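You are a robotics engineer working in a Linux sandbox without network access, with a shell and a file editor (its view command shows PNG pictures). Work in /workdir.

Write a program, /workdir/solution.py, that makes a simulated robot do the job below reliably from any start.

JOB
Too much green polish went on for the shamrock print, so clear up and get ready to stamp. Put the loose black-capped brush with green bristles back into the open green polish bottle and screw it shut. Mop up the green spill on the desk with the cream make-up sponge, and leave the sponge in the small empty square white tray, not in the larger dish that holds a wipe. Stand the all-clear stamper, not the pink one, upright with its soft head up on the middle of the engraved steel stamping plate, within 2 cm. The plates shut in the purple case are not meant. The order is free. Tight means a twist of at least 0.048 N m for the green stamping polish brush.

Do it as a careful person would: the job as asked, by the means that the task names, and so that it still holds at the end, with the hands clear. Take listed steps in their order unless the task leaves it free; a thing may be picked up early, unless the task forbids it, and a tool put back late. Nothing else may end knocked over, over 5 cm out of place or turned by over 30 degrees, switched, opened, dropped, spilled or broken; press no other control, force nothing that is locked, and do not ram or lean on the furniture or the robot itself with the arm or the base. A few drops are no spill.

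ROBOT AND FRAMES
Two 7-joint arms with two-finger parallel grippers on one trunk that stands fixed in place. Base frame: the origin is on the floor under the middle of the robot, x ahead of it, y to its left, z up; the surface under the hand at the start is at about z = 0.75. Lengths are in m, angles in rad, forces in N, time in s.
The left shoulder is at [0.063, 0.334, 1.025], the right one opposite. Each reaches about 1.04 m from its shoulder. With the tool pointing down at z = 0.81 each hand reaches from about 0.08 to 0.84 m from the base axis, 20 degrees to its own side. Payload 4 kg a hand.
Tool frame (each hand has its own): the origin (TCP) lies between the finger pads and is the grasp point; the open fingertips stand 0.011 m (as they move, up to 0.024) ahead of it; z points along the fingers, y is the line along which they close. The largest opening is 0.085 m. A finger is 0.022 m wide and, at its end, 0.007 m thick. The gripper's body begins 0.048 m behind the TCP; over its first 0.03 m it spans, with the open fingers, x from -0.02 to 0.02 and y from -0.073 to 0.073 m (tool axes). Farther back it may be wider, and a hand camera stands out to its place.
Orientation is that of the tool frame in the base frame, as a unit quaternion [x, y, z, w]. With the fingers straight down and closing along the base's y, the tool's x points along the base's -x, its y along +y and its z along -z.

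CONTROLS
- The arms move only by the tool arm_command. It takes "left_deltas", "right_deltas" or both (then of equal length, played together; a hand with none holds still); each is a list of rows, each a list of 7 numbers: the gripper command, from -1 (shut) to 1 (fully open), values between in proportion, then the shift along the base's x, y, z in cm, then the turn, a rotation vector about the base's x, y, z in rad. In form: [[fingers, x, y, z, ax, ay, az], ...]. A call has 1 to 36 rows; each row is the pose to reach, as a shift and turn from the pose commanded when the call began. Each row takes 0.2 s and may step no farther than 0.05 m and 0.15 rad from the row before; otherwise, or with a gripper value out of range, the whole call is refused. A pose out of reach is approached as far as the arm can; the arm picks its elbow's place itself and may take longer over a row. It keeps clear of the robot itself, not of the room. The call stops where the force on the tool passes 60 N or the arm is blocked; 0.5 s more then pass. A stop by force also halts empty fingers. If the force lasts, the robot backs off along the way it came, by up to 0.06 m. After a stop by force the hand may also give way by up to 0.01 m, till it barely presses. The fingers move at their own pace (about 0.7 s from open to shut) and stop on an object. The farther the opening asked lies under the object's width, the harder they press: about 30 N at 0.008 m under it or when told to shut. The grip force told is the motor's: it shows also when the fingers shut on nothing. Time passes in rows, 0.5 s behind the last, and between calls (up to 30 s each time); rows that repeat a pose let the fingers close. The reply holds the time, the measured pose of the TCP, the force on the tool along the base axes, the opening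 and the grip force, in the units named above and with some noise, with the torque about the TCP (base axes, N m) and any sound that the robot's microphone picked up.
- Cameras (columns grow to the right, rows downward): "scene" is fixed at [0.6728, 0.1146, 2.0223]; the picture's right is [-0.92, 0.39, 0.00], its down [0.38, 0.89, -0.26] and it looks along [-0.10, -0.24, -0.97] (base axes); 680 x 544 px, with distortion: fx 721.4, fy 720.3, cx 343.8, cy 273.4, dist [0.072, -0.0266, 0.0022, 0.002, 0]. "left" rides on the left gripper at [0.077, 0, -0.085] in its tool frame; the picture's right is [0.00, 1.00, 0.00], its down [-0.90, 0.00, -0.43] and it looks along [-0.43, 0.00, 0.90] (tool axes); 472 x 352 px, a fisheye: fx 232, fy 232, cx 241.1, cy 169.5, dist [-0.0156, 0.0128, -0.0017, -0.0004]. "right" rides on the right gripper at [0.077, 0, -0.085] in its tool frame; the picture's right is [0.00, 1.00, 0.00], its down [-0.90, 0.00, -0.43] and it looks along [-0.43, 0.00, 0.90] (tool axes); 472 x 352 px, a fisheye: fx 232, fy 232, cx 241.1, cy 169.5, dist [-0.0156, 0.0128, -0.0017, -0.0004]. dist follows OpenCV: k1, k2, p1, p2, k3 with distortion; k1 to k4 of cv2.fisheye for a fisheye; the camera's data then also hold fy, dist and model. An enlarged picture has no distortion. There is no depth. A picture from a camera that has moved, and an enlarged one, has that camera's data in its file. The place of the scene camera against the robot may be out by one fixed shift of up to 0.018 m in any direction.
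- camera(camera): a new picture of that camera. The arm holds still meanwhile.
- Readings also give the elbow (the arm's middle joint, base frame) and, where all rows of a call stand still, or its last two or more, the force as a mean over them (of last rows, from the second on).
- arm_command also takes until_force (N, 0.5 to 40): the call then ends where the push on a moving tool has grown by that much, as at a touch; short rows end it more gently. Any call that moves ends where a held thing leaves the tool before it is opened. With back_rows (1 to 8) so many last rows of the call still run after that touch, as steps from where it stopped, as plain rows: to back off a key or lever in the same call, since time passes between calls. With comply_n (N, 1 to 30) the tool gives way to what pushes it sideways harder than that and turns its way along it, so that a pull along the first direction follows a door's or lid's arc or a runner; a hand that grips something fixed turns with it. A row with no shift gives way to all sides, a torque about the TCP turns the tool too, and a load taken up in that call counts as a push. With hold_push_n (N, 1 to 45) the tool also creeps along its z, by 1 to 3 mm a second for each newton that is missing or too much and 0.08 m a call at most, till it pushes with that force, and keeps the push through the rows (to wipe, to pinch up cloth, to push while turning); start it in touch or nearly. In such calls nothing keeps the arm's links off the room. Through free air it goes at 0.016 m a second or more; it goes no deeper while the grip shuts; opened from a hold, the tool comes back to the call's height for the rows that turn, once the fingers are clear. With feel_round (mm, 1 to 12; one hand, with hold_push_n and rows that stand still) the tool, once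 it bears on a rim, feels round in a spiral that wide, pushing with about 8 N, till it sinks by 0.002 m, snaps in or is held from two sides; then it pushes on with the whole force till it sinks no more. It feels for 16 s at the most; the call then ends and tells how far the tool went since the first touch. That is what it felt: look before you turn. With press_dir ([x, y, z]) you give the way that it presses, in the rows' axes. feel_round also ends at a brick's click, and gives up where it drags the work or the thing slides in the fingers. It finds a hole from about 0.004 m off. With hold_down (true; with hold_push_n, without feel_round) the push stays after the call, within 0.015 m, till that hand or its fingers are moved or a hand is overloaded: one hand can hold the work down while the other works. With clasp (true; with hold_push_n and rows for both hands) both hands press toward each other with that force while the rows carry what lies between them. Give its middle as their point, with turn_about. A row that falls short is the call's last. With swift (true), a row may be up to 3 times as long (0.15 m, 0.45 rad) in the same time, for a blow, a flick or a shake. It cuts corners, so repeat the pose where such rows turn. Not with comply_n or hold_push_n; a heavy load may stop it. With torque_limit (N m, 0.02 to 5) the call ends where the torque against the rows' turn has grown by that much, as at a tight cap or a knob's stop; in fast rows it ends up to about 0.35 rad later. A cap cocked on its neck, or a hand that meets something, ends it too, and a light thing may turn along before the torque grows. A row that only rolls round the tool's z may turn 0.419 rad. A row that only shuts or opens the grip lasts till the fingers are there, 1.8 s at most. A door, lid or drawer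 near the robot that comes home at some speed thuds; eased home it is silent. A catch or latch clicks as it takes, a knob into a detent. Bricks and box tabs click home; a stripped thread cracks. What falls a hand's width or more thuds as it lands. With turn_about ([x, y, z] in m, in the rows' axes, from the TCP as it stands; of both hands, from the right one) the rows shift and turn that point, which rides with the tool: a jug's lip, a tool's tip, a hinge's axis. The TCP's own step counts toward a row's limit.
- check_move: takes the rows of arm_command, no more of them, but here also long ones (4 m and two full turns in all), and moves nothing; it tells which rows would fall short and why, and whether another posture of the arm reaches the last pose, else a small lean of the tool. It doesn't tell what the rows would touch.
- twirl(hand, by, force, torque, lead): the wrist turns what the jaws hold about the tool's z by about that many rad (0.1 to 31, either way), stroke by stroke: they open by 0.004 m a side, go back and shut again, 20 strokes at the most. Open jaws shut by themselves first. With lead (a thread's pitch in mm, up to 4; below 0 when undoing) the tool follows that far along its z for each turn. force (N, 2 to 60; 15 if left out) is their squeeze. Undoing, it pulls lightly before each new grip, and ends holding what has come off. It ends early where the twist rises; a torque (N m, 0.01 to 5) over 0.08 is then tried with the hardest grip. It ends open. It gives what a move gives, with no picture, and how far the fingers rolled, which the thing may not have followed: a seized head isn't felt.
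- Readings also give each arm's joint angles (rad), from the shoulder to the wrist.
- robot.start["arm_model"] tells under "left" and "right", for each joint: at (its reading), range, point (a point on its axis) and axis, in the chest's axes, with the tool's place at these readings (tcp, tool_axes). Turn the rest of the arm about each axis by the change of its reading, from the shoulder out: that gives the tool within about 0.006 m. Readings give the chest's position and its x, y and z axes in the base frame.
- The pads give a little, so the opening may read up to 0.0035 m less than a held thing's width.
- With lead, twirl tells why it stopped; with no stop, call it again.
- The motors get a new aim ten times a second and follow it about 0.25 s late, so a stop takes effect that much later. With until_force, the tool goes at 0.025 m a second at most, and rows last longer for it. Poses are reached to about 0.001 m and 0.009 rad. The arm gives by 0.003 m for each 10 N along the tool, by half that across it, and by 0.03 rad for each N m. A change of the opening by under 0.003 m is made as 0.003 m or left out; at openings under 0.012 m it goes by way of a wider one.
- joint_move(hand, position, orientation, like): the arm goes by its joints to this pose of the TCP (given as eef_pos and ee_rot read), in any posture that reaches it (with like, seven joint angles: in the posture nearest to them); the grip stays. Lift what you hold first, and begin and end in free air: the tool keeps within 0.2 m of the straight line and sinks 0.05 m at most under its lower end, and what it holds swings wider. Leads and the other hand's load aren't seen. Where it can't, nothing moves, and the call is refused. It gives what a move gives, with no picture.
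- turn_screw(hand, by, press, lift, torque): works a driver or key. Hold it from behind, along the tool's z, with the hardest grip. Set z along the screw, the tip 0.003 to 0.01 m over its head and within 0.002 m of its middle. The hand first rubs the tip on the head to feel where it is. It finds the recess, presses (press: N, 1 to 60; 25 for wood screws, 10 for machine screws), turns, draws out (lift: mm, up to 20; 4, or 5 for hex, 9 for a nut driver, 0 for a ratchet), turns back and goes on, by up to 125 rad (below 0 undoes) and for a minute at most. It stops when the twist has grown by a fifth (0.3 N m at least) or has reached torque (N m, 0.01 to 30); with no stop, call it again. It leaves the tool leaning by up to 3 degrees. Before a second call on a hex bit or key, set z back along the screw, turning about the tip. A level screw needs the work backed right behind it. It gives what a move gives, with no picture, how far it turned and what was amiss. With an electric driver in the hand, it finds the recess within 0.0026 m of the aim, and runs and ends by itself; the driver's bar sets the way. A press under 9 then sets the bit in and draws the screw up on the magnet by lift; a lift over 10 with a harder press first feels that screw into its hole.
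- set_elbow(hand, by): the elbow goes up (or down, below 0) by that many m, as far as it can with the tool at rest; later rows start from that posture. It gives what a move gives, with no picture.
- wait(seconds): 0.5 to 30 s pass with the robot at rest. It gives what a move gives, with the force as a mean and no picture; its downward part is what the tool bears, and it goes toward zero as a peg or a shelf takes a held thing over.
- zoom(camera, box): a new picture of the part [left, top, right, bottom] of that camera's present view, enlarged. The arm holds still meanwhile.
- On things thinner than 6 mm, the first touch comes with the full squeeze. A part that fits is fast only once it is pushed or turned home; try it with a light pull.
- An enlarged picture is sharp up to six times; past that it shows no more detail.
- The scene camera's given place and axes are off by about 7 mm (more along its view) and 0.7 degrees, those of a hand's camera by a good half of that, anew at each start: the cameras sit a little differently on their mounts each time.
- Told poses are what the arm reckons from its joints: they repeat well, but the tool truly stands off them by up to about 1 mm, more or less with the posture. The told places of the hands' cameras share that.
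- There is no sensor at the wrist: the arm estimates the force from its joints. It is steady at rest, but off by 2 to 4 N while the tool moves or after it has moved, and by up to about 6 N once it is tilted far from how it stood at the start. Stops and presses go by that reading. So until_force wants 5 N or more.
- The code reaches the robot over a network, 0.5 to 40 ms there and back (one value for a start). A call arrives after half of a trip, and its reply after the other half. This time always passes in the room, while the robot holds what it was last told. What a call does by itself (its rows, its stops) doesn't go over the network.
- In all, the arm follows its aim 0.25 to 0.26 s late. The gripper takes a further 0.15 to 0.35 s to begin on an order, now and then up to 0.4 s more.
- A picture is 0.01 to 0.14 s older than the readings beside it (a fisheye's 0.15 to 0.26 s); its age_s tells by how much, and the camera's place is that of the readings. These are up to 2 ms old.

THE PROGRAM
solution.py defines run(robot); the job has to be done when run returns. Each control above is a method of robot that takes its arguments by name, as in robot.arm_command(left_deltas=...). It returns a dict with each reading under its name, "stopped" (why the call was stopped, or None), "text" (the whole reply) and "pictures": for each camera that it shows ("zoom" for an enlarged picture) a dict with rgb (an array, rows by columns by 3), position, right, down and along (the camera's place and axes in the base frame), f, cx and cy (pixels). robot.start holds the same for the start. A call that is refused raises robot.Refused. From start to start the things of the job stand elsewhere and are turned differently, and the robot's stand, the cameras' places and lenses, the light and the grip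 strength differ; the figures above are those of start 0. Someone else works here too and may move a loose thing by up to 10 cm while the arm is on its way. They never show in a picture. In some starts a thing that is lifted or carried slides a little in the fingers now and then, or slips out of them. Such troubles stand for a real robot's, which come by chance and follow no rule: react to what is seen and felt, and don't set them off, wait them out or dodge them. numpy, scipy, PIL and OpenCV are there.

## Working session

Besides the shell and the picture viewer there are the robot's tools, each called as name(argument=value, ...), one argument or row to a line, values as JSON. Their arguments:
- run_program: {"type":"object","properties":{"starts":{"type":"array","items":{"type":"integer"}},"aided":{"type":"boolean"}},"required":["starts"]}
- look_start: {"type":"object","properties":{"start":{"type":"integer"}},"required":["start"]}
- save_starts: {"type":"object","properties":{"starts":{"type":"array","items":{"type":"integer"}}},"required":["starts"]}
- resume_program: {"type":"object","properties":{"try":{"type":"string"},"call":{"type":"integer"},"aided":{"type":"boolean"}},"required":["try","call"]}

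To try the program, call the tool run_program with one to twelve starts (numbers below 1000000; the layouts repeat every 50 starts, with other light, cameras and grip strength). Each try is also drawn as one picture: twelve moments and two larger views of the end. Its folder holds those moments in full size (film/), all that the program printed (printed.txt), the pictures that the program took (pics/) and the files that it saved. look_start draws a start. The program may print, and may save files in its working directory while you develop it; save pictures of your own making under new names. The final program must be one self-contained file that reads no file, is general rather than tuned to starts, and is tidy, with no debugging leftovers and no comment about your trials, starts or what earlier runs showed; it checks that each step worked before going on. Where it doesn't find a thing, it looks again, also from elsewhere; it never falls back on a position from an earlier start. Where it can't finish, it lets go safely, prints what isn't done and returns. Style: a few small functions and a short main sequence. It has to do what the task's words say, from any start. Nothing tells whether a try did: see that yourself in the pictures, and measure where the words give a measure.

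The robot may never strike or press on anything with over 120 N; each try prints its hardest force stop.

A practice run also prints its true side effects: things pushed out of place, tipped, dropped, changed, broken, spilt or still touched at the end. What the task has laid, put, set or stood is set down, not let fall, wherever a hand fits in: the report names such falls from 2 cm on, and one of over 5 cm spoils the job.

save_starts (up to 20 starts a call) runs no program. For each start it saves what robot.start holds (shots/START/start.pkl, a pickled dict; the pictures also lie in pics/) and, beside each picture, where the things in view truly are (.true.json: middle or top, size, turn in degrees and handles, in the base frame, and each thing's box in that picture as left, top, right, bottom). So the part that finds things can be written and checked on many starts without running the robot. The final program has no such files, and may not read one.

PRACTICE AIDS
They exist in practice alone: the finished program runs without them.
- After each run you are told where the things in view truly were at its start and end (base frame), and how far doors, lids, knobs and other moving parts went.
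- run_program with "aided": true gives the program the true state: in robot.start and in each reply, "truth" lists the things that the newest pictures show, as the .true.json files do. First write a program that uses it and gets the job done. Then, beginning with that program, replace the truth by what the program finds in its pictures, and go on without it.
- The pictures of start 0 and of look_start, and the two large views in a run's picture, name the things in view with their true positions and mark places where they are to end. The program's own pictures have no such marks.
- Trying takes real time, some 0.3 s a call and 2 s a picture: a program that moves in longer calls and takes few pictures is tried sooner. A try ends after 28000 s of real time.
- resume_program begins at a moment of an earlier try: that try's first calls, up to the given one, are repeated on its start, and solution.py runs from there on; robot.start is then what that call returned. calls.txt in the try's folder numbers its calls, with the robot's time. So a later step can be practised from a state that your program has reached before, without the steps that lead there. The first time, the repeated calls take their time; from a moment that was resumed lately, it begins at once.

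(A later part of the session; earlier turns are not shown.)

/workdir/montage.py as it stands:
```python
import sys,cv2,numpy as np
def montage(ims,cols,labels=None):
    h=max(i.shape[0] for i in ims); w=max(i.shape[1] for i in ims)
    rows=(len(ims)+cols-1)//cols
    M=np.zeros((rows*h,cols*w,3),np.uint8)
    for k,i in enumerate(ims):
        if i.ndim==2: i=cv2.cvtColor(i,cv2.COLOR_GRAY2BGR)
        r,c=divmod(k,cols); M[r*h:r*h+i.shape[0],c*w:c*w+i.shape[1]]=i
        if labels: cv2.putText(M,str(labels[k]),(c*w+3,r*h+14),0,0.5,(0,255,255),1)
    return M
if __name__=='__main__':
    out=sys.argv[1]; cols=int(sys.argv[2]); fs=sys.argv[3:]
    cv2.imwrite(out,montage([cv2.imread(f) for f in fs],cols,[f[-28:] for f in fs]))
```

View /workdir/view/m1.png

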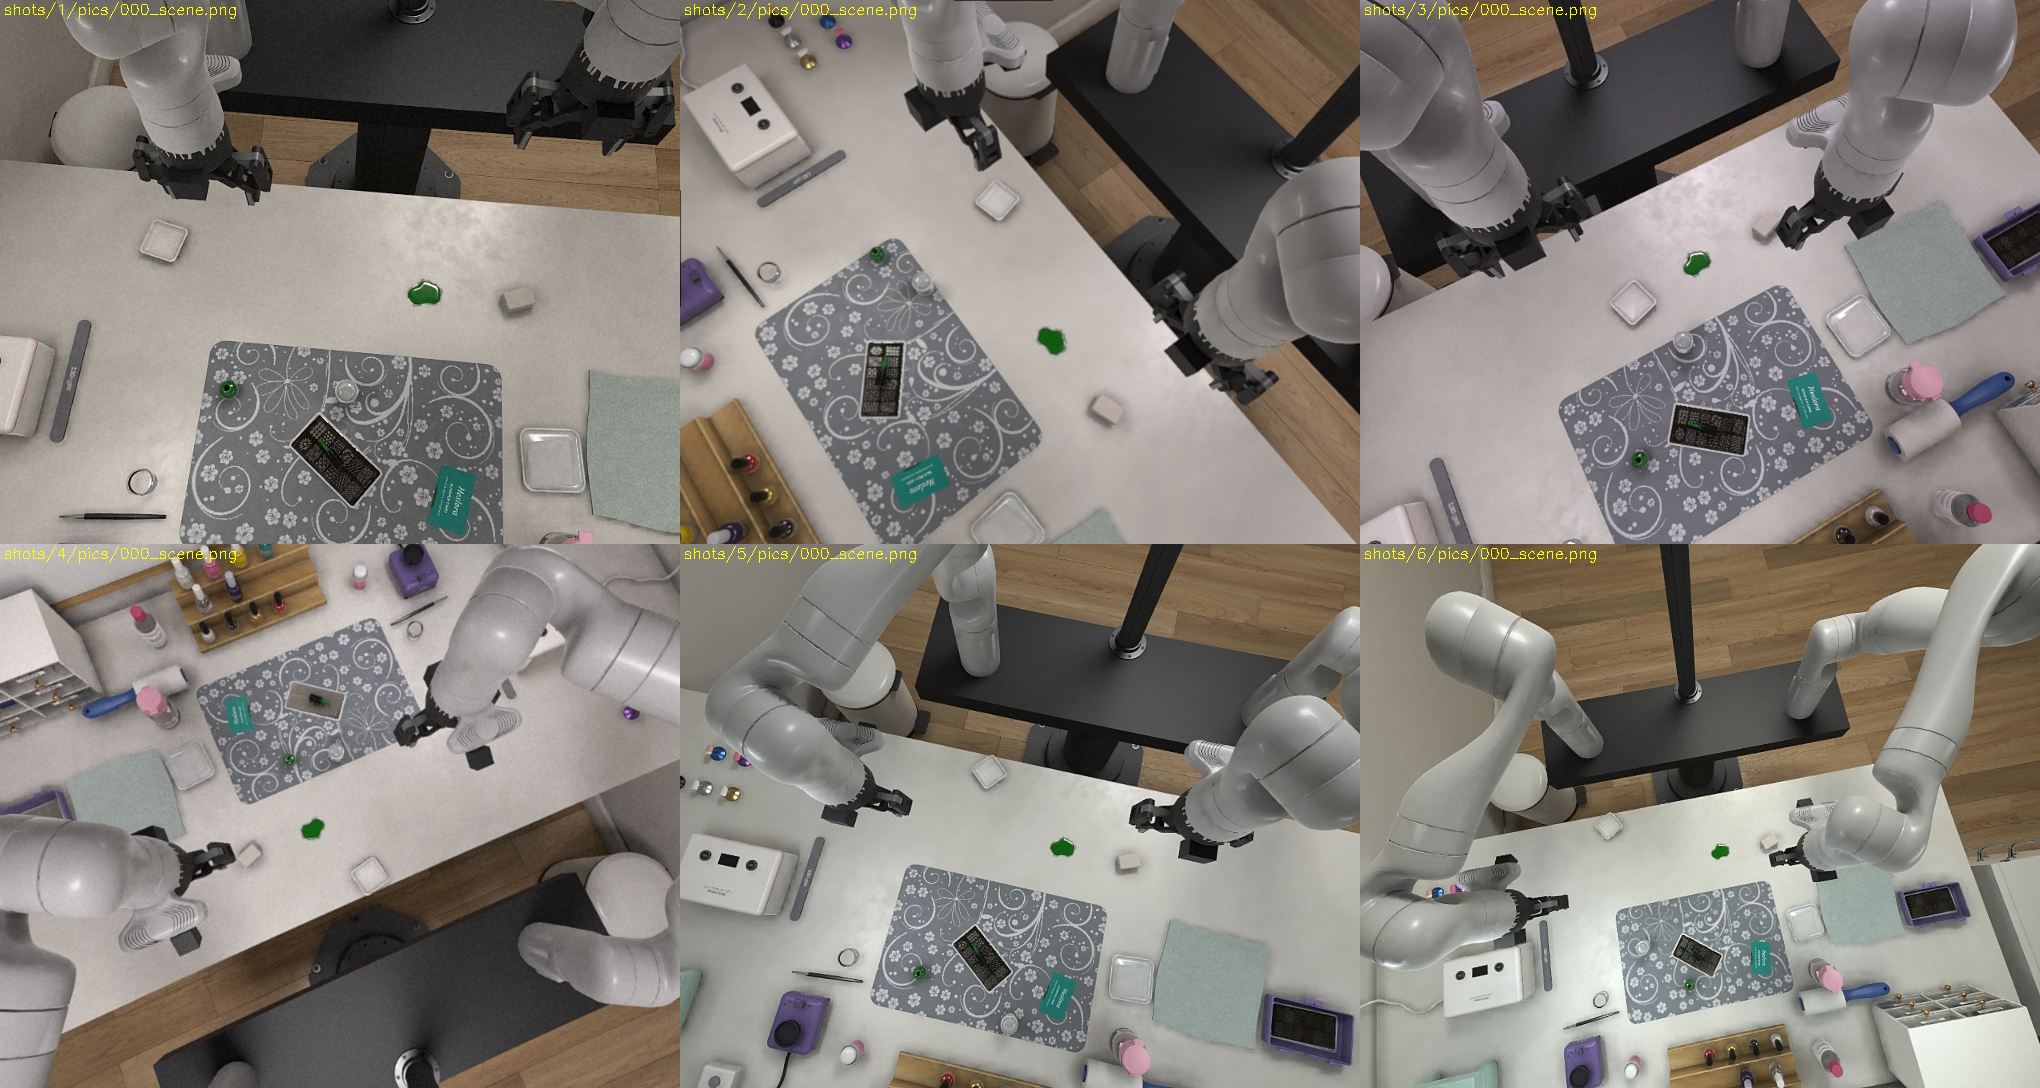

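```bash
cd /workdir; python3 -c "
import json,pickle,numpy as np
ALL={}
for s in range(40):
    T={}
    for c in ['scene','left','right']:
        for t in json.load(open(f'shots/{s}/pics/000_{c}.true.json'))['things']: T[t['name']]=t
    p=np.array(T['spring stamping plate']['centre'])
    for n,t in T.items(): ALL.setdefault(n,[]).append((np.array(t['centre'])-[p[0],p[1],0],t.get('size'),t.get('tilt'),np.array(t['centre']),t.get('yaw')))
for n,v in ALL.items():
    c=np.array([a[0] for a in v]); b=np.array([a[3] for a in v])
    print(n,len(v),'rel',c.min(0).round(3),c.max(0).round(3),v[0][1],set(a[2] for a in v), 'abs' ,b.min(0)[:2],b.max(0)[:2])
"
mkdir -p dev; cat > dev/base.py <<'E'
import numpy as np, cv2, pickle
from scipy.spatial.transform import Rotation as Rot
DOWN = np.diag([-1.0, 1.0, -1.0])
def Rz(a): return Rot.from_rotvec([0,0,a]).as_matrix()
class Bot:
    def __init__(s, robot):
        s.r=robot; s.last=robot.start; s.grip={}; s.cmd={}; s.log=[]
        for h in ('left','right'):
            s.grip[h]=float(np.clip(s.last[h+'_opening']/0.085*2-1,-1,1))
            s.cmd[h]=s.pose(h)
    def pose(s,h):
        return np.array(s.last[h+'_eef_pos']), Rot.from_quat(s.last[h+'_ee_rot']).as_matrix()
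    def rows(s,h,p,R,grip=None,step=0.04,turn=0.13):
        p0,R0=s.cmd[h]
        d=np.array(p)-p0; w=Rot.from_matrix(R@R0.T).as_rotvec()
        n=int(max(1,np.ceil(np.linalg.norm(d)/step),np.ceil(np.linalg.norm(w)/turn)))
        g=s.grip[h] if grip is None else grip
        return [[g,*(d*100*k/n),*(w*k/n)] for k in range(1,n+1)]
    def move(s,h,p,R=None,grip=None,step=0.04,turn=0.13,hold=0,show=False,**kw):
        R=s.cmd[h][1] if R is None else R
        rows=s.rows(h,p,R,grip,step,turn); rows+= [rows[-1]]*hold
        s.last=s.r.arm_command(**{h+'_deltas':[[float(x) for x in r] for r in rows]},**kw)
        if grip is not None: s.grip[h]=grip
        s.cmd[h]=(np.array(p,float),R)
        q,Q=s.pose(h); e=np.linalg.norm(q-p)
        if s.last['stopped'] or e>0.004 or kw: s.cmd[h]=(q,Q)
        print(h,'->',np.round(p,4),'err',np.round(q-p,4),'rot',round(Rot.from_matrix(Q@R.T).magnitude(),3),'F',s.last[h+'_wrist_force'],'open',s.last[h+'_opening'],s.last['stopped'],list(s.last.get('pictures',{})))
        if show: print(s.last['text'])
        return s.last
def project(c,P):
    P=np.atleast_2d(P)-c['position']
    X=np.stack([P@c['right'],P@c['down'],P@c['along']],1)
    K=np.array([[c['f'],0,c['cx']],[0,c.get('fy',c['f']),c['cy']],[0,0,1.]])
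    if c.get('model')=='fisheye':
        return cv2.fisheye.projectPoints(X[None],np.zeros(3),np.zeros(3),K,np.array(c['dist'],float))[0][0]
    return cv2.projectPoints(X,np.zeros(3),np.zeros(3),K,np.array(c.get('dist',np.zeros(5)),float))[0][:,0]
def zoom_at(b,cam,c,P,half):
    u,v=project(c,P)[0]
    H,W=c['rgb'].shape[:2]
    u=np.clip(u,half,W-half); v=np.clip(v,half,H-half)
    r=b.r.zoom(camera=cam,box=[int(u-half),int(v-half),int(u+half),int(v+half)])
    z=r['pictures']['zoom']
    print('zoom',cam,[int(u-half),int(v-half),int(u+half),int(v+half)],{k:(v if k!='rgb' else v.shape) for k,v in z.items()})
    return z
E
cat > dev/e1.py <<'E'
def run(robot):
    b=Bot(robot)
    print(type(robot.start['truth']), str(robot.start['truth'])[:300])
    sc=robot.start['pictures']['scene']
    P=dict(brush=[0.661,-0.125,0.762],bottle=[0.778,-0.204,0.768],stamper=[0.745,-0.282,0.777],sponge=[0.41,0.14,0.761],tray=[0.444,-0.398,0.755])
    for n,p in P.items(): zoom_at(b,'scene',sc,p,45)
    for n in ['brush','bottle','stamper']:
        p=np.array(P[n])
        b.move('right',p+[-0.06,0,0.10],DOWN,show=n=='brush')
        c=robot.camera(camera='right')['pictures']['right']
        zoom_at(b,'right',c,p,55)
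    p=np.array(P['sponge'])
    b.move('left',p+[-0.0,0,0.10],DOWN)
    c=robot.camera(camera='left')['pictures']['left']
    zoom_at(b,'left',c,p,55)
    b.move('left',[0.42,0.0,0.86],DOWN)
    c=robot.camera(camera='left')['pictures']['left']
    zoom_at(b,'left',c,[0.44,0.02,0.75],55)
E
cat dev/base.py dev/e1.py > solution.py
```

```text
stamping polish bottle 40 rel [-0.142 -0.187  0.768] [0.11  0.158 0.768] [0.026, 0.026, 0.034] {0} abs [ 0.543 -0.304] [0.865 0.041]
make-up sponge 40 rel [-0.258  0.257  0.761] [-0.258  0.257  0.761] None {None} abs [0.41 0.09] [0.51 0.19]
bead tray 40 rel [-0.397 -0.329  0.755] [-0.192  0.118  0.755] [0.06, 0.06, 0.011] {0} abs [ 0.293 -0.446] [0.576 0.021]
nail stamper 40 rel [-0.141 -0.18   0.777] [0.115 0.13  0.777] [0.032, 0.032, 0.05] {0} abs [ 0.529 -0.347] [0.883 0.013]
spring stamping plate 40 rel [0.    0.    0.753] [0.    0.    0.753] [0.125, 0.065, 0.002] {0} abs [ 0.668 -0.167] [ 0.768 -0.067]
thirty second key 35 rel [-0.083 -0.468  0.829] [-0.083 -0.468  0.829] None {None} abs [ 0.585 -0.635] [ 0.685 -0.535]
emery board 34 rel [-0.08  -0.393  0.752] [-0.08  -0.393  0.752] [0.178, 0.019, 0.004] {0} abs [ 0.588 -0.56 ] [ 0.688 -0.46 ]
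nail curing lamp 15 rel [-0.058 -0.513  0.789] [-0.058 -0.513  0.789] [0.182, 0.127, 0.078] {0} abs [ 0.61 -0.68] [ 0.71 -0.58]
sixty second key 14 rel [-0.083 -0.558  0.829] [-0.083 -0.558  0.829] None {None} abs [ 0.585 -0.725] [ 0.685 -0.625]
small glass cup 32 rel [ 0.052 -0.258  0.765] [ 0.052 -0.258  0.765] [0.036, 0.035, 0.03] {0} abs [ 0.72  -0.425] [ 0.82  -0.325]
clean-up brush 13 rel [ 0.097 -0.292  0.754] [ 0.098 -0.292  0.754] [0.142, 0.008, 0.008] {9} abs [ 0.765 -0.459] [ 0.866 -0.359]
polish mixer switch 5 rel [ 0.146 -0.309  0.794] [ 0.146 -0.309  0.794] None {None} abs [ 0.814 -0.476] [ 0.864 -0.426]
wipe dish 39 rel [-0.028  0.302  0.754] [-0.028  0.302  0.754] [0.085, 0.085, 0.008] {0} abs [0.64  0.135] [0.74  0.235]
lint-free wipe 39 rel [-0.023  0.299  0.755] [-0.023  0.299  0.755] None {None} abs [0.645 0.132] [0.745 0.232]
flowered table mat 36 rel [-0.013  0.017  0.751] [-0.013  0.017  0.751] [0.435, 0.285, 0.002] {0} abs [ 0.655 -0.15 ] [ 0.755 -0.05 ]
green stamping polish brush 37 rel [-0.007 -0.008  0.762] [-0.007 -0.008  0.762] [0.015, 0.015, 0.048] {90} abs [ 0.661 -0.175] [ 0.761 -0.075]
small hand towel 24 rel [-0.056  0.455  0.753] [-0.055  0.455  0.753] None {None} abs [0.612 0.288] [0.713 0.388]
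remover pump lid 29 rel [0.089 0.307 0.849] [0.089 0.307 0.849] None {None} abs [0.757 0.14 ] [0.857 0.24 ]
scraper card 25 rel [0.037 0.165 0.752] [0.037 0.165 0.752] [0.08, 0.05, 0.001] {0} abs [ 0.705 -0.002] [0.805 0.098]
remover pump bottle 21 rel [0.093 0.307 0.8  ] [0.093 0.307 0.8  ] [0.056, 0.057, 0.1] {0} abs [0.761 0.14 ] [0.861 0.24 ]
lint roller 4 rel [0.154 0.347 0.776] [0.154 0.347 0.776] [0.217, 0.051, 0.051] {0} abs [0.822 0.18 ] [0.922 0.23 ]
remover bottle cap 1 rel [0.262 0.262 0.858] [0.262 0.262 0.858] [0.024, 0.024, 0.016] {0} abs [0.93  0.145] [0.93  0.145]
white stamping polish brush 1 rel [0.222 0.157 0.786] [0.222 0.157 0.786] [0.015, 0.015, 0.048] {0} abs [0.89 0.04] [0.89 0.04]
```

run_program(
  starts=[0],
  aided=true,
)

```text
start 0: the program ran to its end; ended at 9 s after 20 calls; force stops 0; side effects: none; picture: runs/003_start0/film.png
truly, at the start (base frame, m): stamping polish bottle middle [0.778, -0.204, 0.768], turned 81.0 degrees; make-up sponge middle [0.41, 0.14, 0.761]; bead tray middle [0.444, -0.398, 0.755], turned -135.0 degrees; nail stamper middle [0.745, -0.282, 0.777], turned 9.0 degrees; spring stamping plate middle [0.668, -0.117, 0.753], turned -128.0 degrees; thirty second key middle [0.585, -0.585, 0.829], slid to -0.0 (shut 0.0, open 0.002); emery board middle [0.588, -0.51, 0.752], turned 0.0 degrees; nail curing lamp middle [0.61, -0.63, 0.789], turned -90.0 degrees; sixty second key middle [0.585, -0.675, 0.829], slid to -0.0 (shut 0.0, open 0.002); small glass cup middle [0.72, -0.375, 0.765], turned -90.0 degrees; clean-up brush middle [0.765, -0.409, 0.754], turned -86.0 degrees; polish mixer switch middle [0.814, -0.426, 0.794], slid to 0.0 (shut 0.0, open 0.009); wipe dish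 middle [0.64, 0.185, 0.754], turned -86.0 degrees; lint-free wipe middle [0.645, 0.182, 0.755], its own corners [[0.609, 0.211, 0.755], [0.619, 0.152, 0.755], [0.68, 0.154, 0.755], [0.67, 0.213, 0.755]], 100% lying open; flowered table mat middle [0.655, -0.1, 0.751], turned -90.0 degrees; green stamping polish brush middle [0.661, -0.125, 0.762], turned 115.0 degrees
truly, at the end (base frame, m): stamping polish bottle middle [0.778, -0.204, 0.768], turned 81.0 degrees; make-up sponge middle [0.41, 0.14, 0.761]; bead tray middle [0.444, -0.398, 0.755], turned -135.0 degrees; nail stamper middle [0.745, -0.282, 0.777], turned 9.0 degrees; spring stamping plate middle [0.668, -0.117, 0.753], turned -128.0 degrees; small glass cup middle [0.72, -0.375, 0.765], turned -90.0 degrees; clean-up brush middle [0.765, -0.409, 0.754], turned -86.0 degrees; green stamping polish brush middle [0.661, -0.125, 0.762], turned 115.0 degrees; polish mixer switch middle [0.814, -0.426, 0.794], slid to 0.0 (shut 0.0, open 0.009); nail stamper middle [0.88, -0.315, 0.775], turned -90.0 degrees; flowered table mat middle [0.655, -0.1, 0.751], turned -90.0 degrees; polish mixer cup middle [0.862, -0.43, 0.801], slid to -0.0 (shut 0.0, open 0.003); polish mixer middle [0.85, -0.43, 0.772], turned -90.0 degrees; red stamping polish brush middle [0.89, -0.128, 0.786], turned -75.0 degrees; emery board middle [0.588, -0.51, 0.752], turned 0.0 degrees; stamping polish bottle middle [0.89, -0.128, 0.775], turned -75.0 degrees
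truly, parts that move: thirty second key slides from 0 (shut) to 2 (open) mm: -0 at the start, -0 to -0 on the way, -0 at the end; sixty second key slides from 0 (shut) to 2 (open) mm: -0 at the start, -0 to -0 on the way, -0 at the end; polish mixer switch slides from 0 (shut) to 9 (open) mm: 0 at the start, 0 to 0 on the way, 0 at the end; polish mixer cup slides from 0 (shut) to 3 (open) mm: -0 at the start, -0 to -0 on the way, -0 at the end
angles: [0.688, 0.309, -0.094, 1.473, 0.03, 1.361, 2.36]
left_elbow: [0.1622, 0.254, 1.4261]
right_eef_pos: [0.6007, -0.1243, 0.8618]
right_ee_rot: [-0.001, 1.0, -0.001, 0.001]
right_wrist_force: [0.6, -0.5, -0.7]
right_moment: [-0.13, 0.26, 0.09]
right_opening: 0.0853
right_grip_force: 0.0
right_joint angles: [0.813, 0.948, 0.955, 1.288, -0.764, 1.276, -2.995]
right_elbow: [0.3029, -0.0851, 1.2659]
right joints allow a turn about the tool's z of: [0.0, -6.283]
chest position: [-0.0001, -0.0002, 1.0248]
chest axes: [[1.0, 0.0001, 0.0], [-0.0001, 1.0, 0.0], [0.0, 0.0, 1.0]]
zoom right [184, 159, 294, 269] {'position': array([ 0.5229, -0.1243,  0.9469]), 'right': array([-0.0013,  1.    ,  0.0014]), 'down': array([9.008e-01, 5.000e-04, 4.344e-01]), 'along': array([ 0.4344,  0.0019, -0.9008]), 'f': 911.1, 'cx': 245.1, 'cy': 43.0, 'age_s': 0.196, 'rgb': (472, 472, 3)}
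right -> [ 0.718 -0.204  0.868] err [ 0.0007  0.0007 -0.0006] rot 0.008 F [-0.7, -0.4, 1.0] open 0.0853 None []
zoom right [184, 159, 294, 269] {'position': array([ 0.6414, -0.2037,  0.9528]), 'right': array([-0.0013,  1.    ,  0.002 ]), 'down': array([9.047e-01, 3.000e-04, 4.263e-01]), 'along': array([ 0.4263,  0.0023, -0.9047]), 'f': 911.1, 'cx': 245.1, 'cy': 43.0, 'age_s': 0.202, 'rgb': (472, 472, 3)}
right -> [ 0.685 -0.282  0.877] err [ 0.0003  0.0005 -0.0002] rot 0.004 F [0.0, -0.4, -0.3] open 0.0853 None []
zoom right [184, 158, 294, 268] {'position': array([ 0.6075, -0.2817,  0.9623]), 'right': array([-7.0e-04,  1.0e+00,  5.1e-03]), 'down': array([ 0.902 , -0.0016,  0.4317]), 'along': array([ 0.4317,  0.0049, -0.902 ]), 'f': 912.1, 'cx': 245.3, 'cy': 47.4, 'age_s': 0.197, 'rgb': (472, 472, 3)}
left -> [0.41  0.14  0.861] err [ 0.     -0.0001 -0.0001] rot 0.003 F [1.4, -2.1, -0.3] open 0.0853 None []
zoom left [185, 102, 295, 212] {'position': array([0.3325, 0.1404, 0.9465]), 'right': array([-3.0e-04,  1.0e+00,  1.1e-03]), 'down': array([ 9.022e-01, -2.000e-04,  4.315e-01]), 'along': array([ 0.4315,  0.0011, -0.9022]), 'f': 946.1, 'cx': 240.6, 'cy': 291.3, 'age_s': 0.223, 'rgb': (472, 472, 3)}
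left -> [0.42 0.   0.86] err [0.0001 0.0001 0.0003] rot 0.004 F [1.4, -0.3, -0.6] open 0.0853 None []
zoom left [206, 117, 316, 227] {'position': array([ 3.426e-01, -2.000e-04,  9.455e-01]), 'right': array([-8.0e-04,  1.0e+00,  5.5e-03]), 'down': array([ 0.9021, -0.0017,  0.4316]), 'along': array([ 0.4316,  0.0053, -0.9021]), 'f': 939.7, 'cx': 148.1, 'cy': 224.7, 'age_s': 0.219, 'rgb': (472, 472, 3)}
```

```bash
cd /workdir; R=runs/003_start0; ls $R $R/pics; cat $R/calls.txt; head -c 2500 $R/printed.txt; python3 montage.py view/m1.png 3 $(ls $R/pics/*zoom*.png | head -5); python3 montage.py view/m2.png 3 $(ls $R/pics/*zoom*.png | tail -5) $(ls $R/pics/*right*.png | tail -1)
```

```text
runs/003_start0:
calls.txt
film
film.png
pics
printed.txt
solution.py

runs/003_start0/pics:
000_left.json
000_left.png
000_right.json
000_right.png
000_scene.json
000_scene.png
001_zoom.json
001_zoom.png
002_zoom.json
002_zoom.png
003_zoom.json
003_zoom.png
004_zoom.json
004_zoom.png
005_zoom.json
005_zoom.png
007_right.json
007_right.png
008_zoom.json
008_zoom.png
010_right.json
010_right.png
011_zoom.json
011_zoom.png
014_right.json
014_right.png
015_zoom.json
015_zoom.png
017_left.json
017_left.png
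018_zoom.json
018_zoom.png
020_left.json
020_left.png
021_zoom.json
021_zoom.png
1 0.1 s zoom
2 0.2 s zoom
3 0.2 s zoom
4 0.3 s zoom
5 0.3 s zoom
6 3.0 s arm_command
7 3.0 s camera
8 3.1 s zoom
9 4.4 s arm_command
10 4.4 s camera
11 4.4 s zoom
12 5.6 s arm_command
13 5.6 s camera
14 5.6 s zoom
15 7.3 s arm_command
16 7.3 s camera
17 7.4 s zoom
18 8.7 s arm_command
19 8.7 s camera
20 8.7 s zoom
<class 'list'> [{'name': 'stamping polish bottle', 'centre': [0.778, -0.204, 0.768], 'size': [0.026, 0.026, 0.034], 'yaw': 81.0, 'tilt': 0, 'foot_top_z': [0.752, 0.785]}, {'name': 'make-up sponge', 'centre': [0.41, 0.14, 0.761], 'corners': [[0.43, 0.125, 0.759], [0.416, 0.164, 0.765], [0.39, 0.155, 0.757], [0.405,
zoom scene [251, 287, 341, 377] {'position': array([0.6728, 0.1146, 2.0223]), 'right': array([-0.9194,  0.3933,  0.    ]), 'down': array([ 0.3802,  0.8888, -0.2557]), 'along': array([-0.1006, -0.2351, -0.9667]), 'f': 4373.0, 'cx': 629.5, 'cy': -82.4, 'age_s': 0.037, 'rgb': (545, 680, 3)}
zoom scene [173, 272, 263, 362] {'position': array([0.6728, 0.1146, 2.0223]), 'right': array([-0.9194,  0.3933,  0.    ]), 'down': array([ 0.3802,  0.8888, -0.2557]), 'along': array([-0.1006, -0.2351, -0.9667]), 'f': 4369.2, 'cx': 1099.9, 'cy': 9.1, 'age_s': 0.054, 'rgb': (545, 680, 3)}
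zoom scene [174, 224, 264, 314] {'position': array([0.6728, 0.1146, 2.0223]), 'right': array([-0.9194,  0.3933,  0.    ]), 'down': array([ 0.3802,  0.8888, -0.2557]), 'along': array([-0.1006, -0.2351, -0.9667]), 'f': 4365.2, 'cx': 1093.7, 'cy': 299.2, 'age_s': 0.047, 'rgb': (545, 680, 3)}
zoom scene [446, 372, 536, 462] {'position': array([0.6728, 0.1146, 2.0223]), 'right': array([-0.9194,  0.3933,  0.    ]), 'down': array([ 0.3802,  0.8888, -0.2557]), 'along': array([-0.1006, -0.2351, -0.9667]), 'f': 4396.6, 'cx': -549.5, 'cy': -596.3, 'age_s': 0.054, 'rgb': (545, 680, 3)}
zoom scene [303, 113, 393, 203] {'position': array([0.6728, 0.1146, 2.0223]), 'right': array([-0.9194,  0.3933,  0.    ]), 'down': array([ 0.3802,  0.8888, -0.2557]), 'along': array([-0.1006, -0.2351, -0.9667]), 'f': 4376.9, 'cx': 314.6, 'cy': 972.5, 'age_s': 0.027, 'rgb': (545, 680, 3)}
right -> [ 0.601 -0.125  0.862] err [-0.0003  0.0007 -0.0002] rot 0.003 F [0.6, -0.5, -0.7] open 0.0853 None []
clock: 3.0
left_eef_pos: [0.3748, 0.0319, 1.0512]
left_ee_rot: [0.0, 1.0, 0.0, 0.0]
left_wrist_force: [0.0, -0.7, -1.0]
left_moment: [0.32, 0.06, 0.0]
left_opening: 0.0853
left_grip_force: 0.1
left_joint angles: [0.688, 0.309, -0.094, 1.473, 0.03, 1.361, 2.36]
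left_elbow: [0.1622, 0.254, 1.4261]
right_eef_pos: [0.6007, -0.1243, 0.8618]
right_ee_rot: [-0.001, 1.0, -0.001, 0.001]
right_wrist_force: [0.6, -0.5, -0.7]
right_moment: [-0.13, 0.26, 0.09]
right_opening: 0.0853
right_grip_force: 0.0
right_joint angles: [0.813, 0.948, 0.955, 1.288, -0.764, 1.276, -2.995]
right_elbow: [0.3029, -0.0851, 1.2659]
right joints allow
```

View /workdir/view/m1.png

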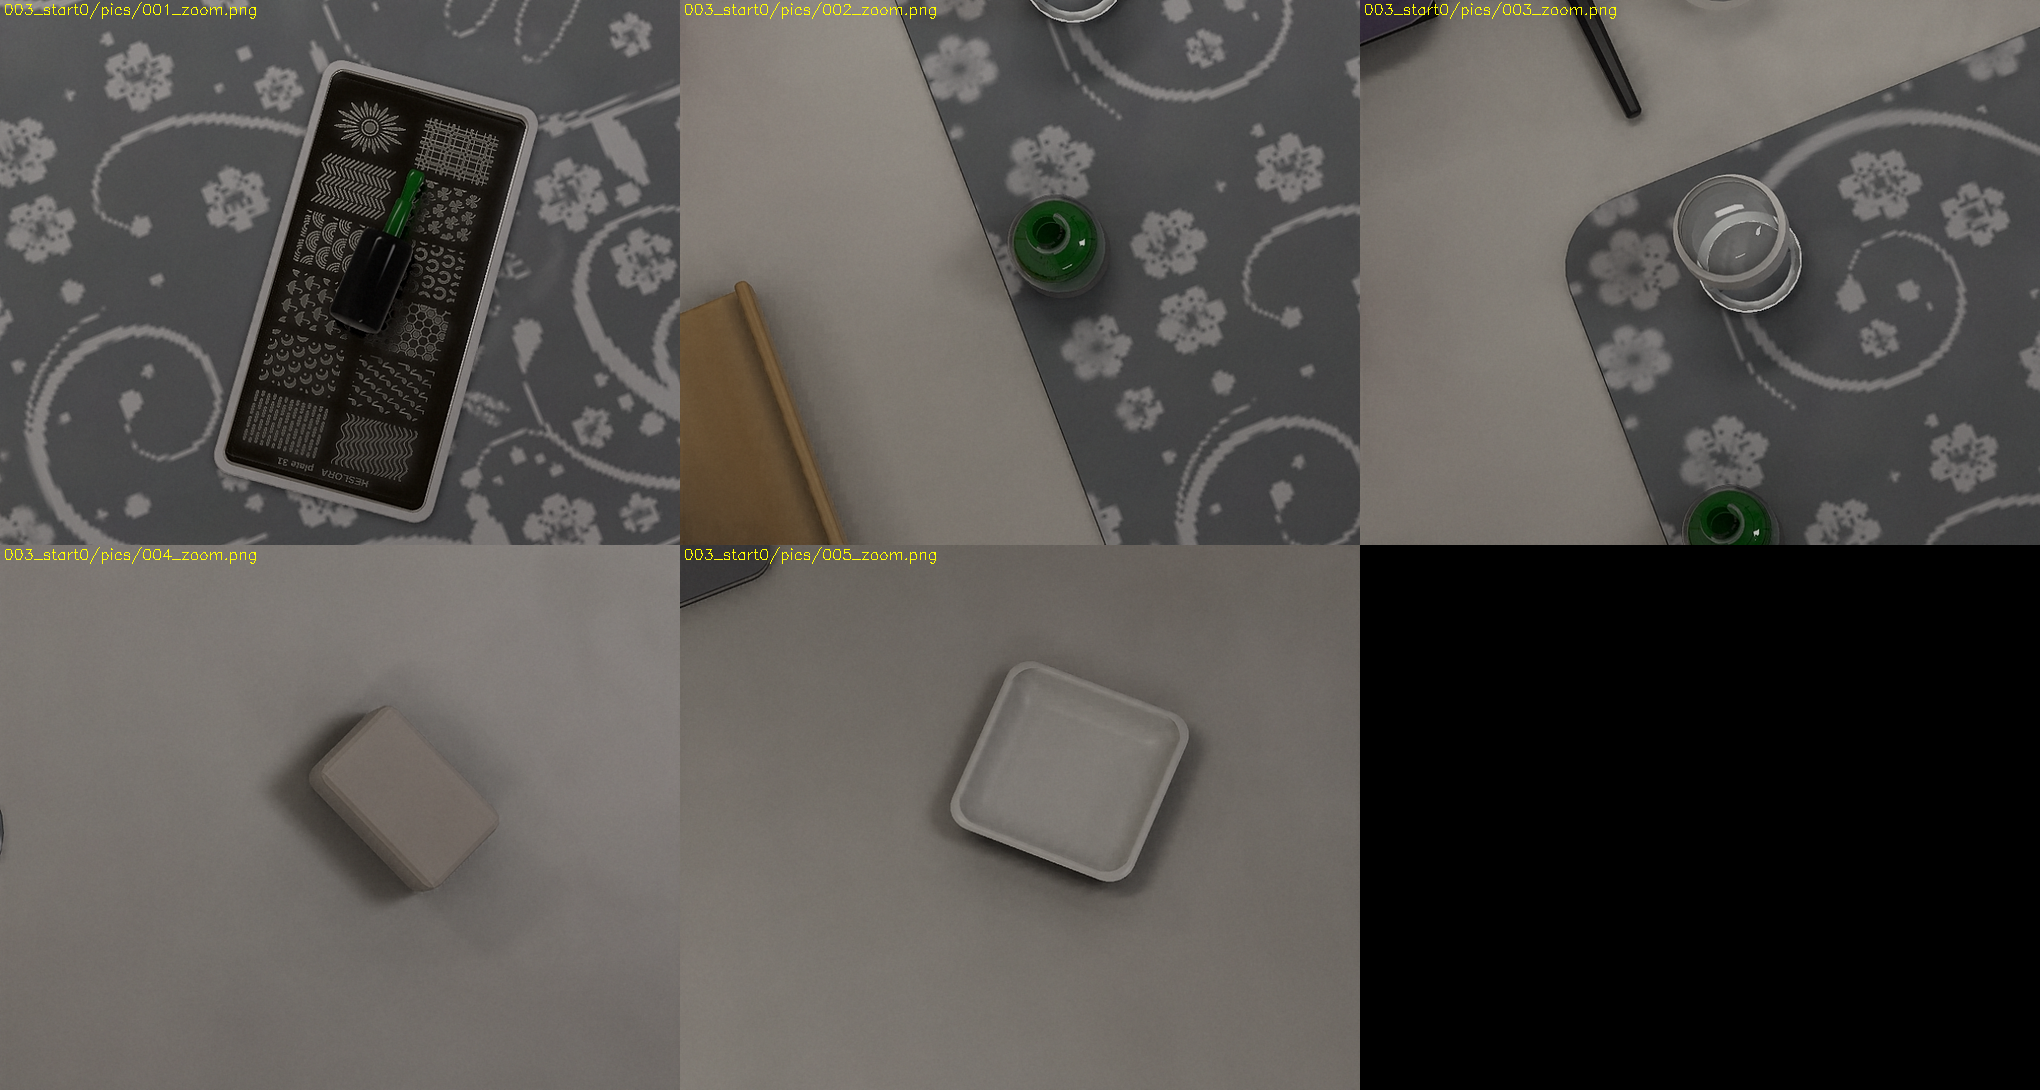

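View /workdir/view/m2.png

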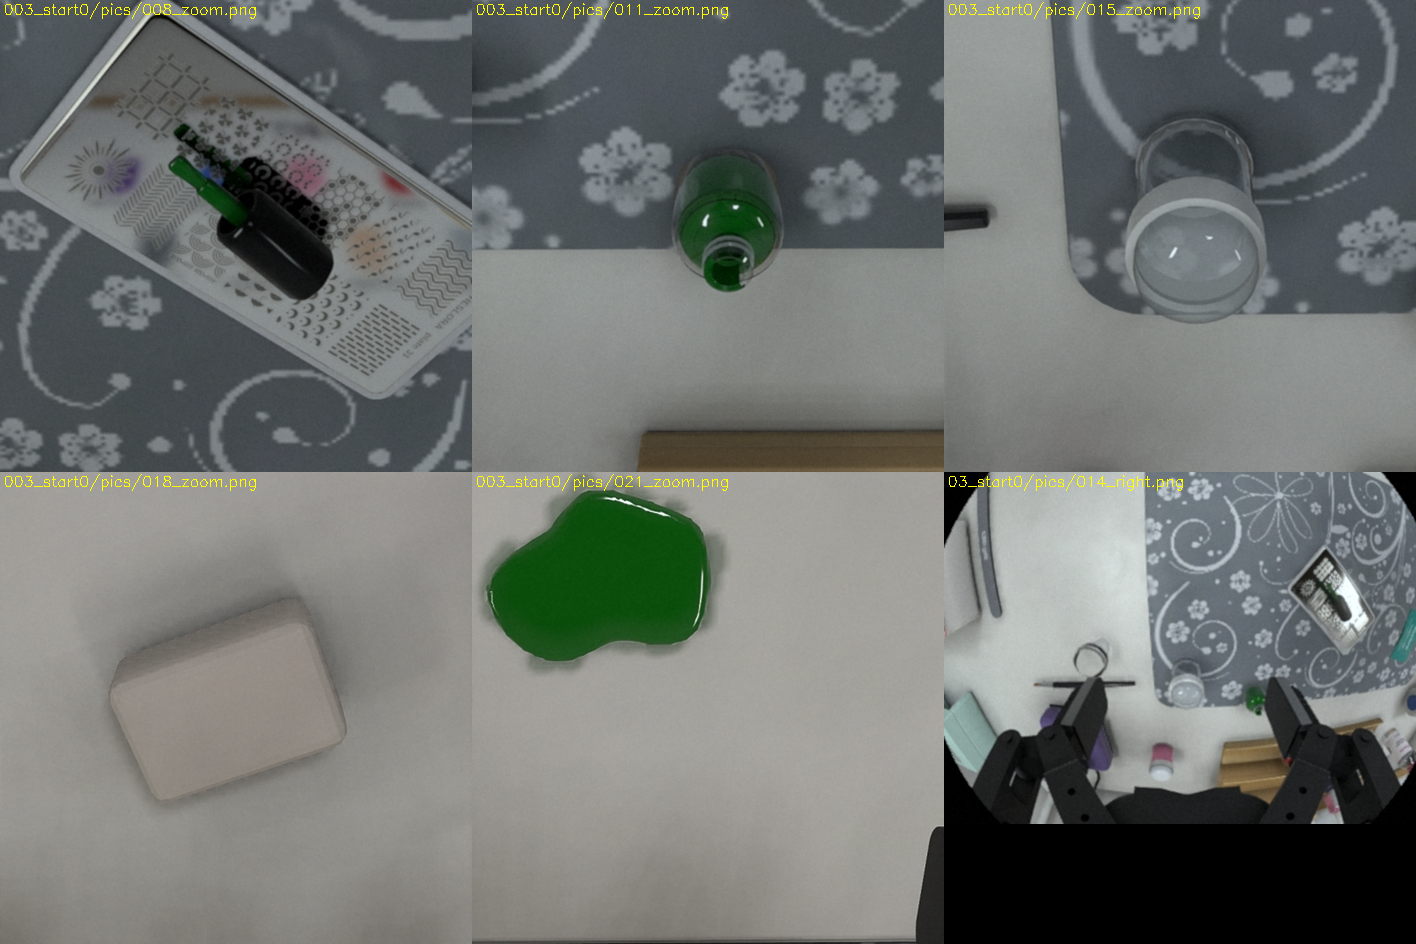

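```bash
cd /workdir; python3 -c "
import json,pickle,numpy as np
from scipy.spatial.transform import Rotation as Rot
np.set_printoptions(precision=3,suppress=True,linewidth=200)
for s in range(40):
    st=pickle.load(open(f'shots/{s}/start.pkl','rb'))
    h='left'
    R=Rot.from_quat(st[h+'_ee_rot']).as_matrix(); c=st['pictures'][h]; sc=st['pictures']['scene']
    h='right'
    R2=Rot.from_quat(st[h+'_ee_rot']).as_matrix(); c2=st['pictures'][h]
    print(s,np.array(st['left_ee_rot'])[:2],R.T@(c['position']-st['left_eef_pos']),R.T@c['along'],R.T@c['right'],c['rgb'].shape[:2],c['f'],c.get('model'),'|',(R2.T@(c2['position']-st['right_eef_pos']))[0].round(3),st['left_joint angles'][6],st['right_joint angles'][6],'|',sc['rgb'].shape[:2],sc['f'],sc.get('model'))
"
```

```text
0 [0. 1.] [ 0.077  0.    -0.086] [-0.433  0.002  0.902] [ 0.     1.    -0.002] (352, 472) 232.0 fisheye | 0.078 2.358 -2.569 | (544, 680) 721.4 radial
1 [0. 1.] [ 0.077  0.001 -0.085] [-0.432 -0.001  0.902] [-0.002  1.     0.001] (352, 472) 232.0 fisheye | 0.076 2.543 2.498 | (544, 680) 622.7 radial
2 [0. 1.] [ 0.076  0.    -0.085] [-0.429 -0.     0.903] [0.001 1.    0.001] (352, 472) 232.0 fisheye | 0.076 2.51 2.594 | (544, 680) 554.7 radial
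3 [0. 1.] [ 0.077 -0.    -0.085] [-0.431 -0.002  0.902] [-0.001  1.     0.002] (352, 472) 232.0 fisheye | 0.077 2.44 2.419 | (544, 680) 538.1 radial
4 [0. 1.] [ 0.077  0.001 -0.086] [-0.43  -0.001  0.903] [0.001 1.    0.001] (352, 472) 232.0 fisheye | 0.077 2.616 2.489 | (544, 680) 476.3 radial
5 [0. 1.] [ 0.077  0.    -0.085] [-0.429 -0.     0.903] [0.    1.    0.001] (352, 472) 232.0 fisheye | 0.076 2.456 -2.679 | (544, 680) 456.3 radial
6 [0.001 1.   ] [ 0.077 -0.    -0.084] [-0.43  -0.001  0.903] [0.002 1.    0.001] (352, 472) 232.0 fisheye | 0.077 2.47 -2.606 | (544, 680) 342.6 radial
7 [0. 1.] [ 0.077  0.    -0.085] [-0.432  0.     0.902] [-0.002  1.    -0.002] (352, 472) 232.0 fisheye | 0.077 2.477 2.419 | (544, 680) 721.4 radial
8 [0. 1.] [ 0.077 -0.    -0.085] [-0.431 -0.001  0.902] [-0.     1.     0.001] (352, 472) 232.0 fisheye | 0.077 2.621 2.642 | (544, 680) 421.2 radial
9 [-0.002  1.   ] [ 0.078 -0.    -0.085] [-0.432 -0.001  0.902] [-0.     1.     0.001] (352, 472) 232.0 fisheye | 0.077 2.477 2.583 | (544, 680) 557.0 radial
10 [0. 1.] [ 0.078  0.    -0.085] [-0.431 -0.001  0.902] [-0.002  1.     0.   ] (352, 472) 232.0 fisheye | 0.077 2.466 2.417 | (544, 680) 517.7 radial
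11 [-0.001  1.   ] [ 0.077  0.001 -0.085] [-0.431 -0.002  0.902] [-0.001  1.     0.002] (352, 472) 232.0 fisheye | 0.077 2.379 2.428 | (544, 680) 503.4 radial
12 [0.001 1.   ] [ 0.077  0.    -0.085] [-0.43   0.001  0.903] [-0.     1.    -0.001] (352, 472) 232.0 fisheye | 0.077 2.395 2.435 | (544, 680) 533.2 radial
13 [0. 1.] [ 0.077 -0.    -0.085] [-0.431  0.     0.902] [0.001 1.    0.   ] (352, 472) 232.0 fisheye | 0.077 2.489 -2.665 | (544, 680) 631.6 radial
14 [0. 1.] [ 0.076 -0.001 -0.085] [-0.43  -0.     0.903] [-0.  1.  0.] (352, 472) 232.0 fisheye | 0.077 2.47 -2.471 | (544, 680) 600.3 radial
15 [0.001 1.   ] [ 0.077  0.    -0.085] [-0.43  -0.001  0.903] [0.002 1.    0.002] (352, 472) 232.0 fisheye | 0.078 2.412 -2.637 | (544, 680) 550.8 radial
16 [0. 1.] [ 0.077  0.    -0.085] [-0.429  0.     0.903] [ 0.  1. -0.] (352, 472) 232.0 fisheye | 0.077 2.492 2.606 | (544, 680) 547.3 radial
17 [-0.001  1.   ] [ 0.077  0.    -0.085] [-0.431  0.001  0.902] [-0.     1.    -0.001] (352, 472) 232.0 fisheye | 0.077 2.478 2.414 | (544, 680) 520.0 radial
18 [0. 1.] [ 0.077 -0.    -0.085] [-0.429  0.002  0.903] [ 0.001  1.    -0.001] (352, 472) 232.0 fisheye | 0.076 2.485 2.473 | (544, 680) 497.5 radial
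19 [0. 1.] [ 0.078  0.    -0.085] [-0.43   0.     0.903] [-0.002  1.    -0.001] (352, 472) 232.0 fisheye | 0.078 2.55 2.63 | (544, 680) 670.2 radial
20 [0. 1.] [ 0.076 -0.    -0.085] [-0.43  -0.     0.903] [0.001 1.    0.001] (352, 472) 232.0 fisheye | 0.076 2.552 2.506 | (544, 680) 694.1 radial
21 [0. 1.] [ 0.077  0.    -0.085] [-0.43  -0.     0.903] [-0.001  1.    -0.   ] (352, 472) 232.0 fisheye | 0.077 2.552 2.454 | (544, 680) 536.7 radial
22 [0. 1.] [ 0.077  0.    -0.085] [-0.43   0.001  0.903] [ 0.     1.    -0.001] (352, 472) 232.0 fisheye | 0.077 2.48 2.485 | (544, 680) 570.7 radial
23 [0. 1.] [ 0.077  0.    -0.085] [-0.43  -0.     0.903] [0.001 1.    0.001] (352, 472) 232.0 fisheye | 0.078 2.525 2.368 | (544, 680) 577.7 radial
24 [0.001 1.   ] [ 0.076  0.    -0.085] [-0.431 -0.     0.902] [-0.  1.  0.] (352, 472) 232.0 fisheye | 0.077 2.501 2.459 | (544, 680) 721.4 radial
25 [0.001 1.   ] [ 0.077 -0.001 -0.085] [-0.43  -0.     0.903] [0. 1. 0.] (352, 472) 232.0 fisheye | 0.077 2.457 -2.635 | (544, 680) 596.1 radial
26 [0. 1.] [ 0.077  0.001 -0.085] [-0.429 -0.001  0.903] [-0.     1.     0.001] (352, 472) 232.0 fisheye | 0.077 2.505 2.557 | (544, 680) 557.8 radial
27 [-0.001  1.   ] [ 0.077  0.001 -0.085] [-0.429  0.     0.903] [-0.     1.    -0.001] (352, 472) 232.0 fisheye | 0.077 2.59 2.414 | (544, 680) 708.0 radial
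28 [0. 1.] [ 0.077  0.    -0.085] [-0.43   0.002  0.903] [ 0.001  1.    -0.002] (352, 472) 232.0 fisheye | 0.076 2.503 2.468 | (544, 680) 546.1 radial
29 [0. 1.] [ 0.077  0.001 -0.085] [-0.429 -0.002  0.903] [-0.001  1.     0.001] (352, 472) 232.0 fisheye | 0.077 2.477 2.431 | (544, 680) 548.1 radial
30 [0. 1.] [ 0.077 -0.001 -0.085] [-0.431  0.001  0.902] [ 0.     1.    -0.001] (352, 472) 232.0 fisheye | 0.076 2.487 2.571 | (544, 680) 644.7 radial
31 [0.001 1.   ] [ 0.076 -0.    -0.085] [-0.429  0.002  0.903] [ 0.003  1.    -0.001] (352, 472) 232.0 fisheye | 0.076 2.257 2.374 | (544, 680) 614.3 radial
32 [0. 1.] [ 0.077 -0.001 -0.085] [-0.43  -0.001  0.903] [-0.     1.     0.001] (352, 472) 232.0 fisheye | 0.076 2.508 2.407 | (544, 680) 531.3 radial
33 [0. 1.] [ 0.077  0.001 -0.085] [-0.43   0.     0.903] [ 0.001  1.    -0.   ] (352, 472) 232.0 fisheye | 0.077 2.464 2.587 | (544, 680) 492.6 radial
34 [0. 1.] [ 0.077  0.001 -0.085] [-0.431 -0.     0.902] [-0.001  1.    -0.   ] (352, 472) 232.0 fisheye | 0.076 2.468 2.623 | (544, 680) 524.0 radial
35 [0. 1.] [ 0.077 -0.001 -0.085] [-0.43   0.001  0.903] [-0.     1.    -0.001] (352, 472) 232.0 fisheye | 0.077 2.597 2.475 | (544, 680) 576.6 radial
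36 [0. 1.] [ 0.077  0.    -0.085] [-0.43  -0.     0.903] [0. 1. 0.] (352, 472) 232.0 fisheye | 0.077 2.478 2.417 | (544, 680) 721.4 radial
37 [0.001 1.   ] [ 0.077  0.001 -0.085] [-0.43   0.     0.903] [-0.     1.    -0.001] (352, 472) 232.0 fisheye | 0.077 2.325 -2.367 | (544, 680) 721.4 radial
38 [-0.001  1.   ] [ 0.077 -0.    -0.085] [-0.429  0.     0.904] [-0.     1.    -0.001] (352, 472) 232.0 fisheye | 0.078 2.496 2.587 | (544, 680) 550.7 radial
39 [0. 1.] [ 0.078  0.    -0.085] [-0.43  -0.001  0.903] [-0.002  1.    -0.001] (352, 472) 232.0 fisheye | 0.078 2.468 2.641 | (544, 680) 521.8 radial
```

```bash
cd /workdir; cat >> dev/base.py <<'E'
def tool(heading, lean, up=True):
    """tool leaning by lean toward heading; up: camera on the upper/outer side"""
    h=np.array([np.cos(heading),np.sin(heading),0]); z=np.sin(lean)*h+np.cos(lean)*np.array([0,0,-1.])
    x=np.cos(lean)*h+np.sin(lean)*np.array([0,0,1.])
    if not up: x=-x
    return np.stack([x,np.cross(z,x),z],1)
def jmove(b,h,p,R,like=None):
    kw={} if like is None else dict(like=list(like))
    b.last=b.r.joint_move(hand=h,position=[float(v) for v in p],orientation=[float(v) for v in Rot.from_matrix(R).as_quat()],**kw)
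    b.cmd[h]=b.pose(h)
    print('jmove',h,np.round(b.cmd[h][0]-p,4),b.last[h+'_joint angles'],b.last['stopped'],b.last['clock'])
E
cat > dev/e2.py <<'E'
def run(robot):
    b=Bot(robot)
    b.move('right',[0.5,-0.25,0.9],DOWN)
    jmove(b,'left',[0.5,0.0,0.98],tool(-np.pi/2,np.radians(110)))
    print(b.last['text'])
    def shot():
        c=robot.camera(camera='left')['pictures']['left']
        zoom_at(b,'left',c,[0.5,-0.25,1.0],90)
    shot()
    b.move('right',[0.5,-0.25,0.9],DOWN,grip=-0.6,hold=4)
    shot()
    b.move('right',[0.5,-0.25,0.9],Rz(np.pi/2*0.999)@DOWN,show=True)
    b.move('right',[0.5,-0.25,0.9],Rz(-np.pi/2*0.0)@DOWN,show=False)
    b.move('right',[0.5,-0.25,0.9],Rz(-np.pi/2)@DOWN,show=True)
    shot()
    b.move('right',[0.5,-0.25,0.9],grip=1,hold=4)
    shot()
E
cat dev/base.py dev/e2.py > solution.py
```

```text
(no output)
```

run_program(
  starts=[1],
)

```text
start 1: the program crashed; ended at 1 s after 2 calls; force stops 0; side effects: none; picture: runs/004_start1/film.png
truly, at the start (base frame, m): stamping polish bottle middle [0.687, -0.229, 0.768], turned 2.0 degrees; make-up sponge middle [0.51, 0.19, 0.761]; bead tray middle [0.463, -0.366, 0.755], turned 77.0 degrees; nail stamper middle [0.678, -0.059, 0.777], turned -160.0 degrees; spring stamping plate middle [0.768, -0.067, 0.753], turned -128.0 degrees; emery board middle [0.688, -0.46, 0.752], turned 0.0 degrees; thirty second key middle [0.685, -0.535, 0.829], slid to -0.0 (shut 0.0, open 0.002); green stamping polish brush middle [0.761, -0.075, 0.762], turned 116.0 degrees; flowered table mat middle [0.755, -0.05, 0.751], turned -90.0 degrees; small glass cup middle [0.82, -0.325, 0.765], turned -90.0 degrees
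truly, at the end (base frame, m): stamping polish bottle middle [0.687, -0.229, 0.768], turned 2.0 degrees; make-up sponge middle [0.51, 0.19, 0.761]; bead tray middle [0.463, -0.366, 0.755], turned 77.0 degrees; nail stamper middle [0.678, -0.059, 0.777], turned -160.0 degrees; spring stamping plate middle [0.768, -0.067, 0.753], turned -128.0 degrees; emery board middle [0.688, -0.46, 0.752], turned 0.0 degrees; thirty second key middle [0.685, -0.535, 0.829], slid to -0.0 (shut 0.0, open 0.002); green stamping polish brush middle [0.761, -0.075, 0.762], turned 116.0 degrees; flowered table mat middle [0.755, -0.05, 0.751], turned -90.0 degrees; small glass cup middle [0.82, -0.325, 0.765], turned -90.0 degrees; clean-up brush middle [0.865, -0.359, 0.754], turned -86.0 degrees; nail curing lamp middle [0.71, -0.58, 0.789], turned -90.0 degrees; sixty second key middle [0.685, -0.625, 0.829], slid to -0.0 (shut 0.0, open 0.002); purple stand practice nail middle [0.47, -0.67, 0.766], turned -90.0 degrees; gold stand practice nail middle [0.55, -0.67, 0.766], turned -90.0 degrees
truly, parts that move: thirty second key slides from 0 (shut) to 2 (open) mm: -0 at the start, -0 to -0 on the way, -0 at the end; sixty second key slides from 0 (shut) to 2 (open) mm: -0 at the start, -0 to -0 on the way, -0 at the end
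right -> [ 0.5  -0.25  0.9 ] err [ 0.0005  0.0006 -0.0005] rot 0.003 F [1.4, -1.4, 0.5] open 0.0853 None []
Traceback (most recent call last):
  File "solution.py", line 59, in run
    jmove(b,'left',[0.5,0.0,0.98],tool(-np.pi/2,np.radians(110)))
    ~~~~~^^^^^^^^^^^^^^^^^^^^^^^^^^^^^^^^^^^^^^^^^^^^^^^^^^^^^^^^
  File "solution.py", line 53, in jmove
    b.last=b.r.joint_move(hand=h,position=[float(v) for v in p],orientation=[float(v) for v in Rot.from_matrix(R).as_quat()],**kw)
           ~~~~~~~~~~~~~~^^^^^^^^^^^^^^^^^^^^^^^^^^^^^^^^^^^^^^^^^^^^^^^^^^^^^^^^^^^^^^^^^^^^^^^^^^^^^^^^^^^^^^^^^^^^^^^^^^^^^^^^^
Refused: it found no way there; nothing moved
```

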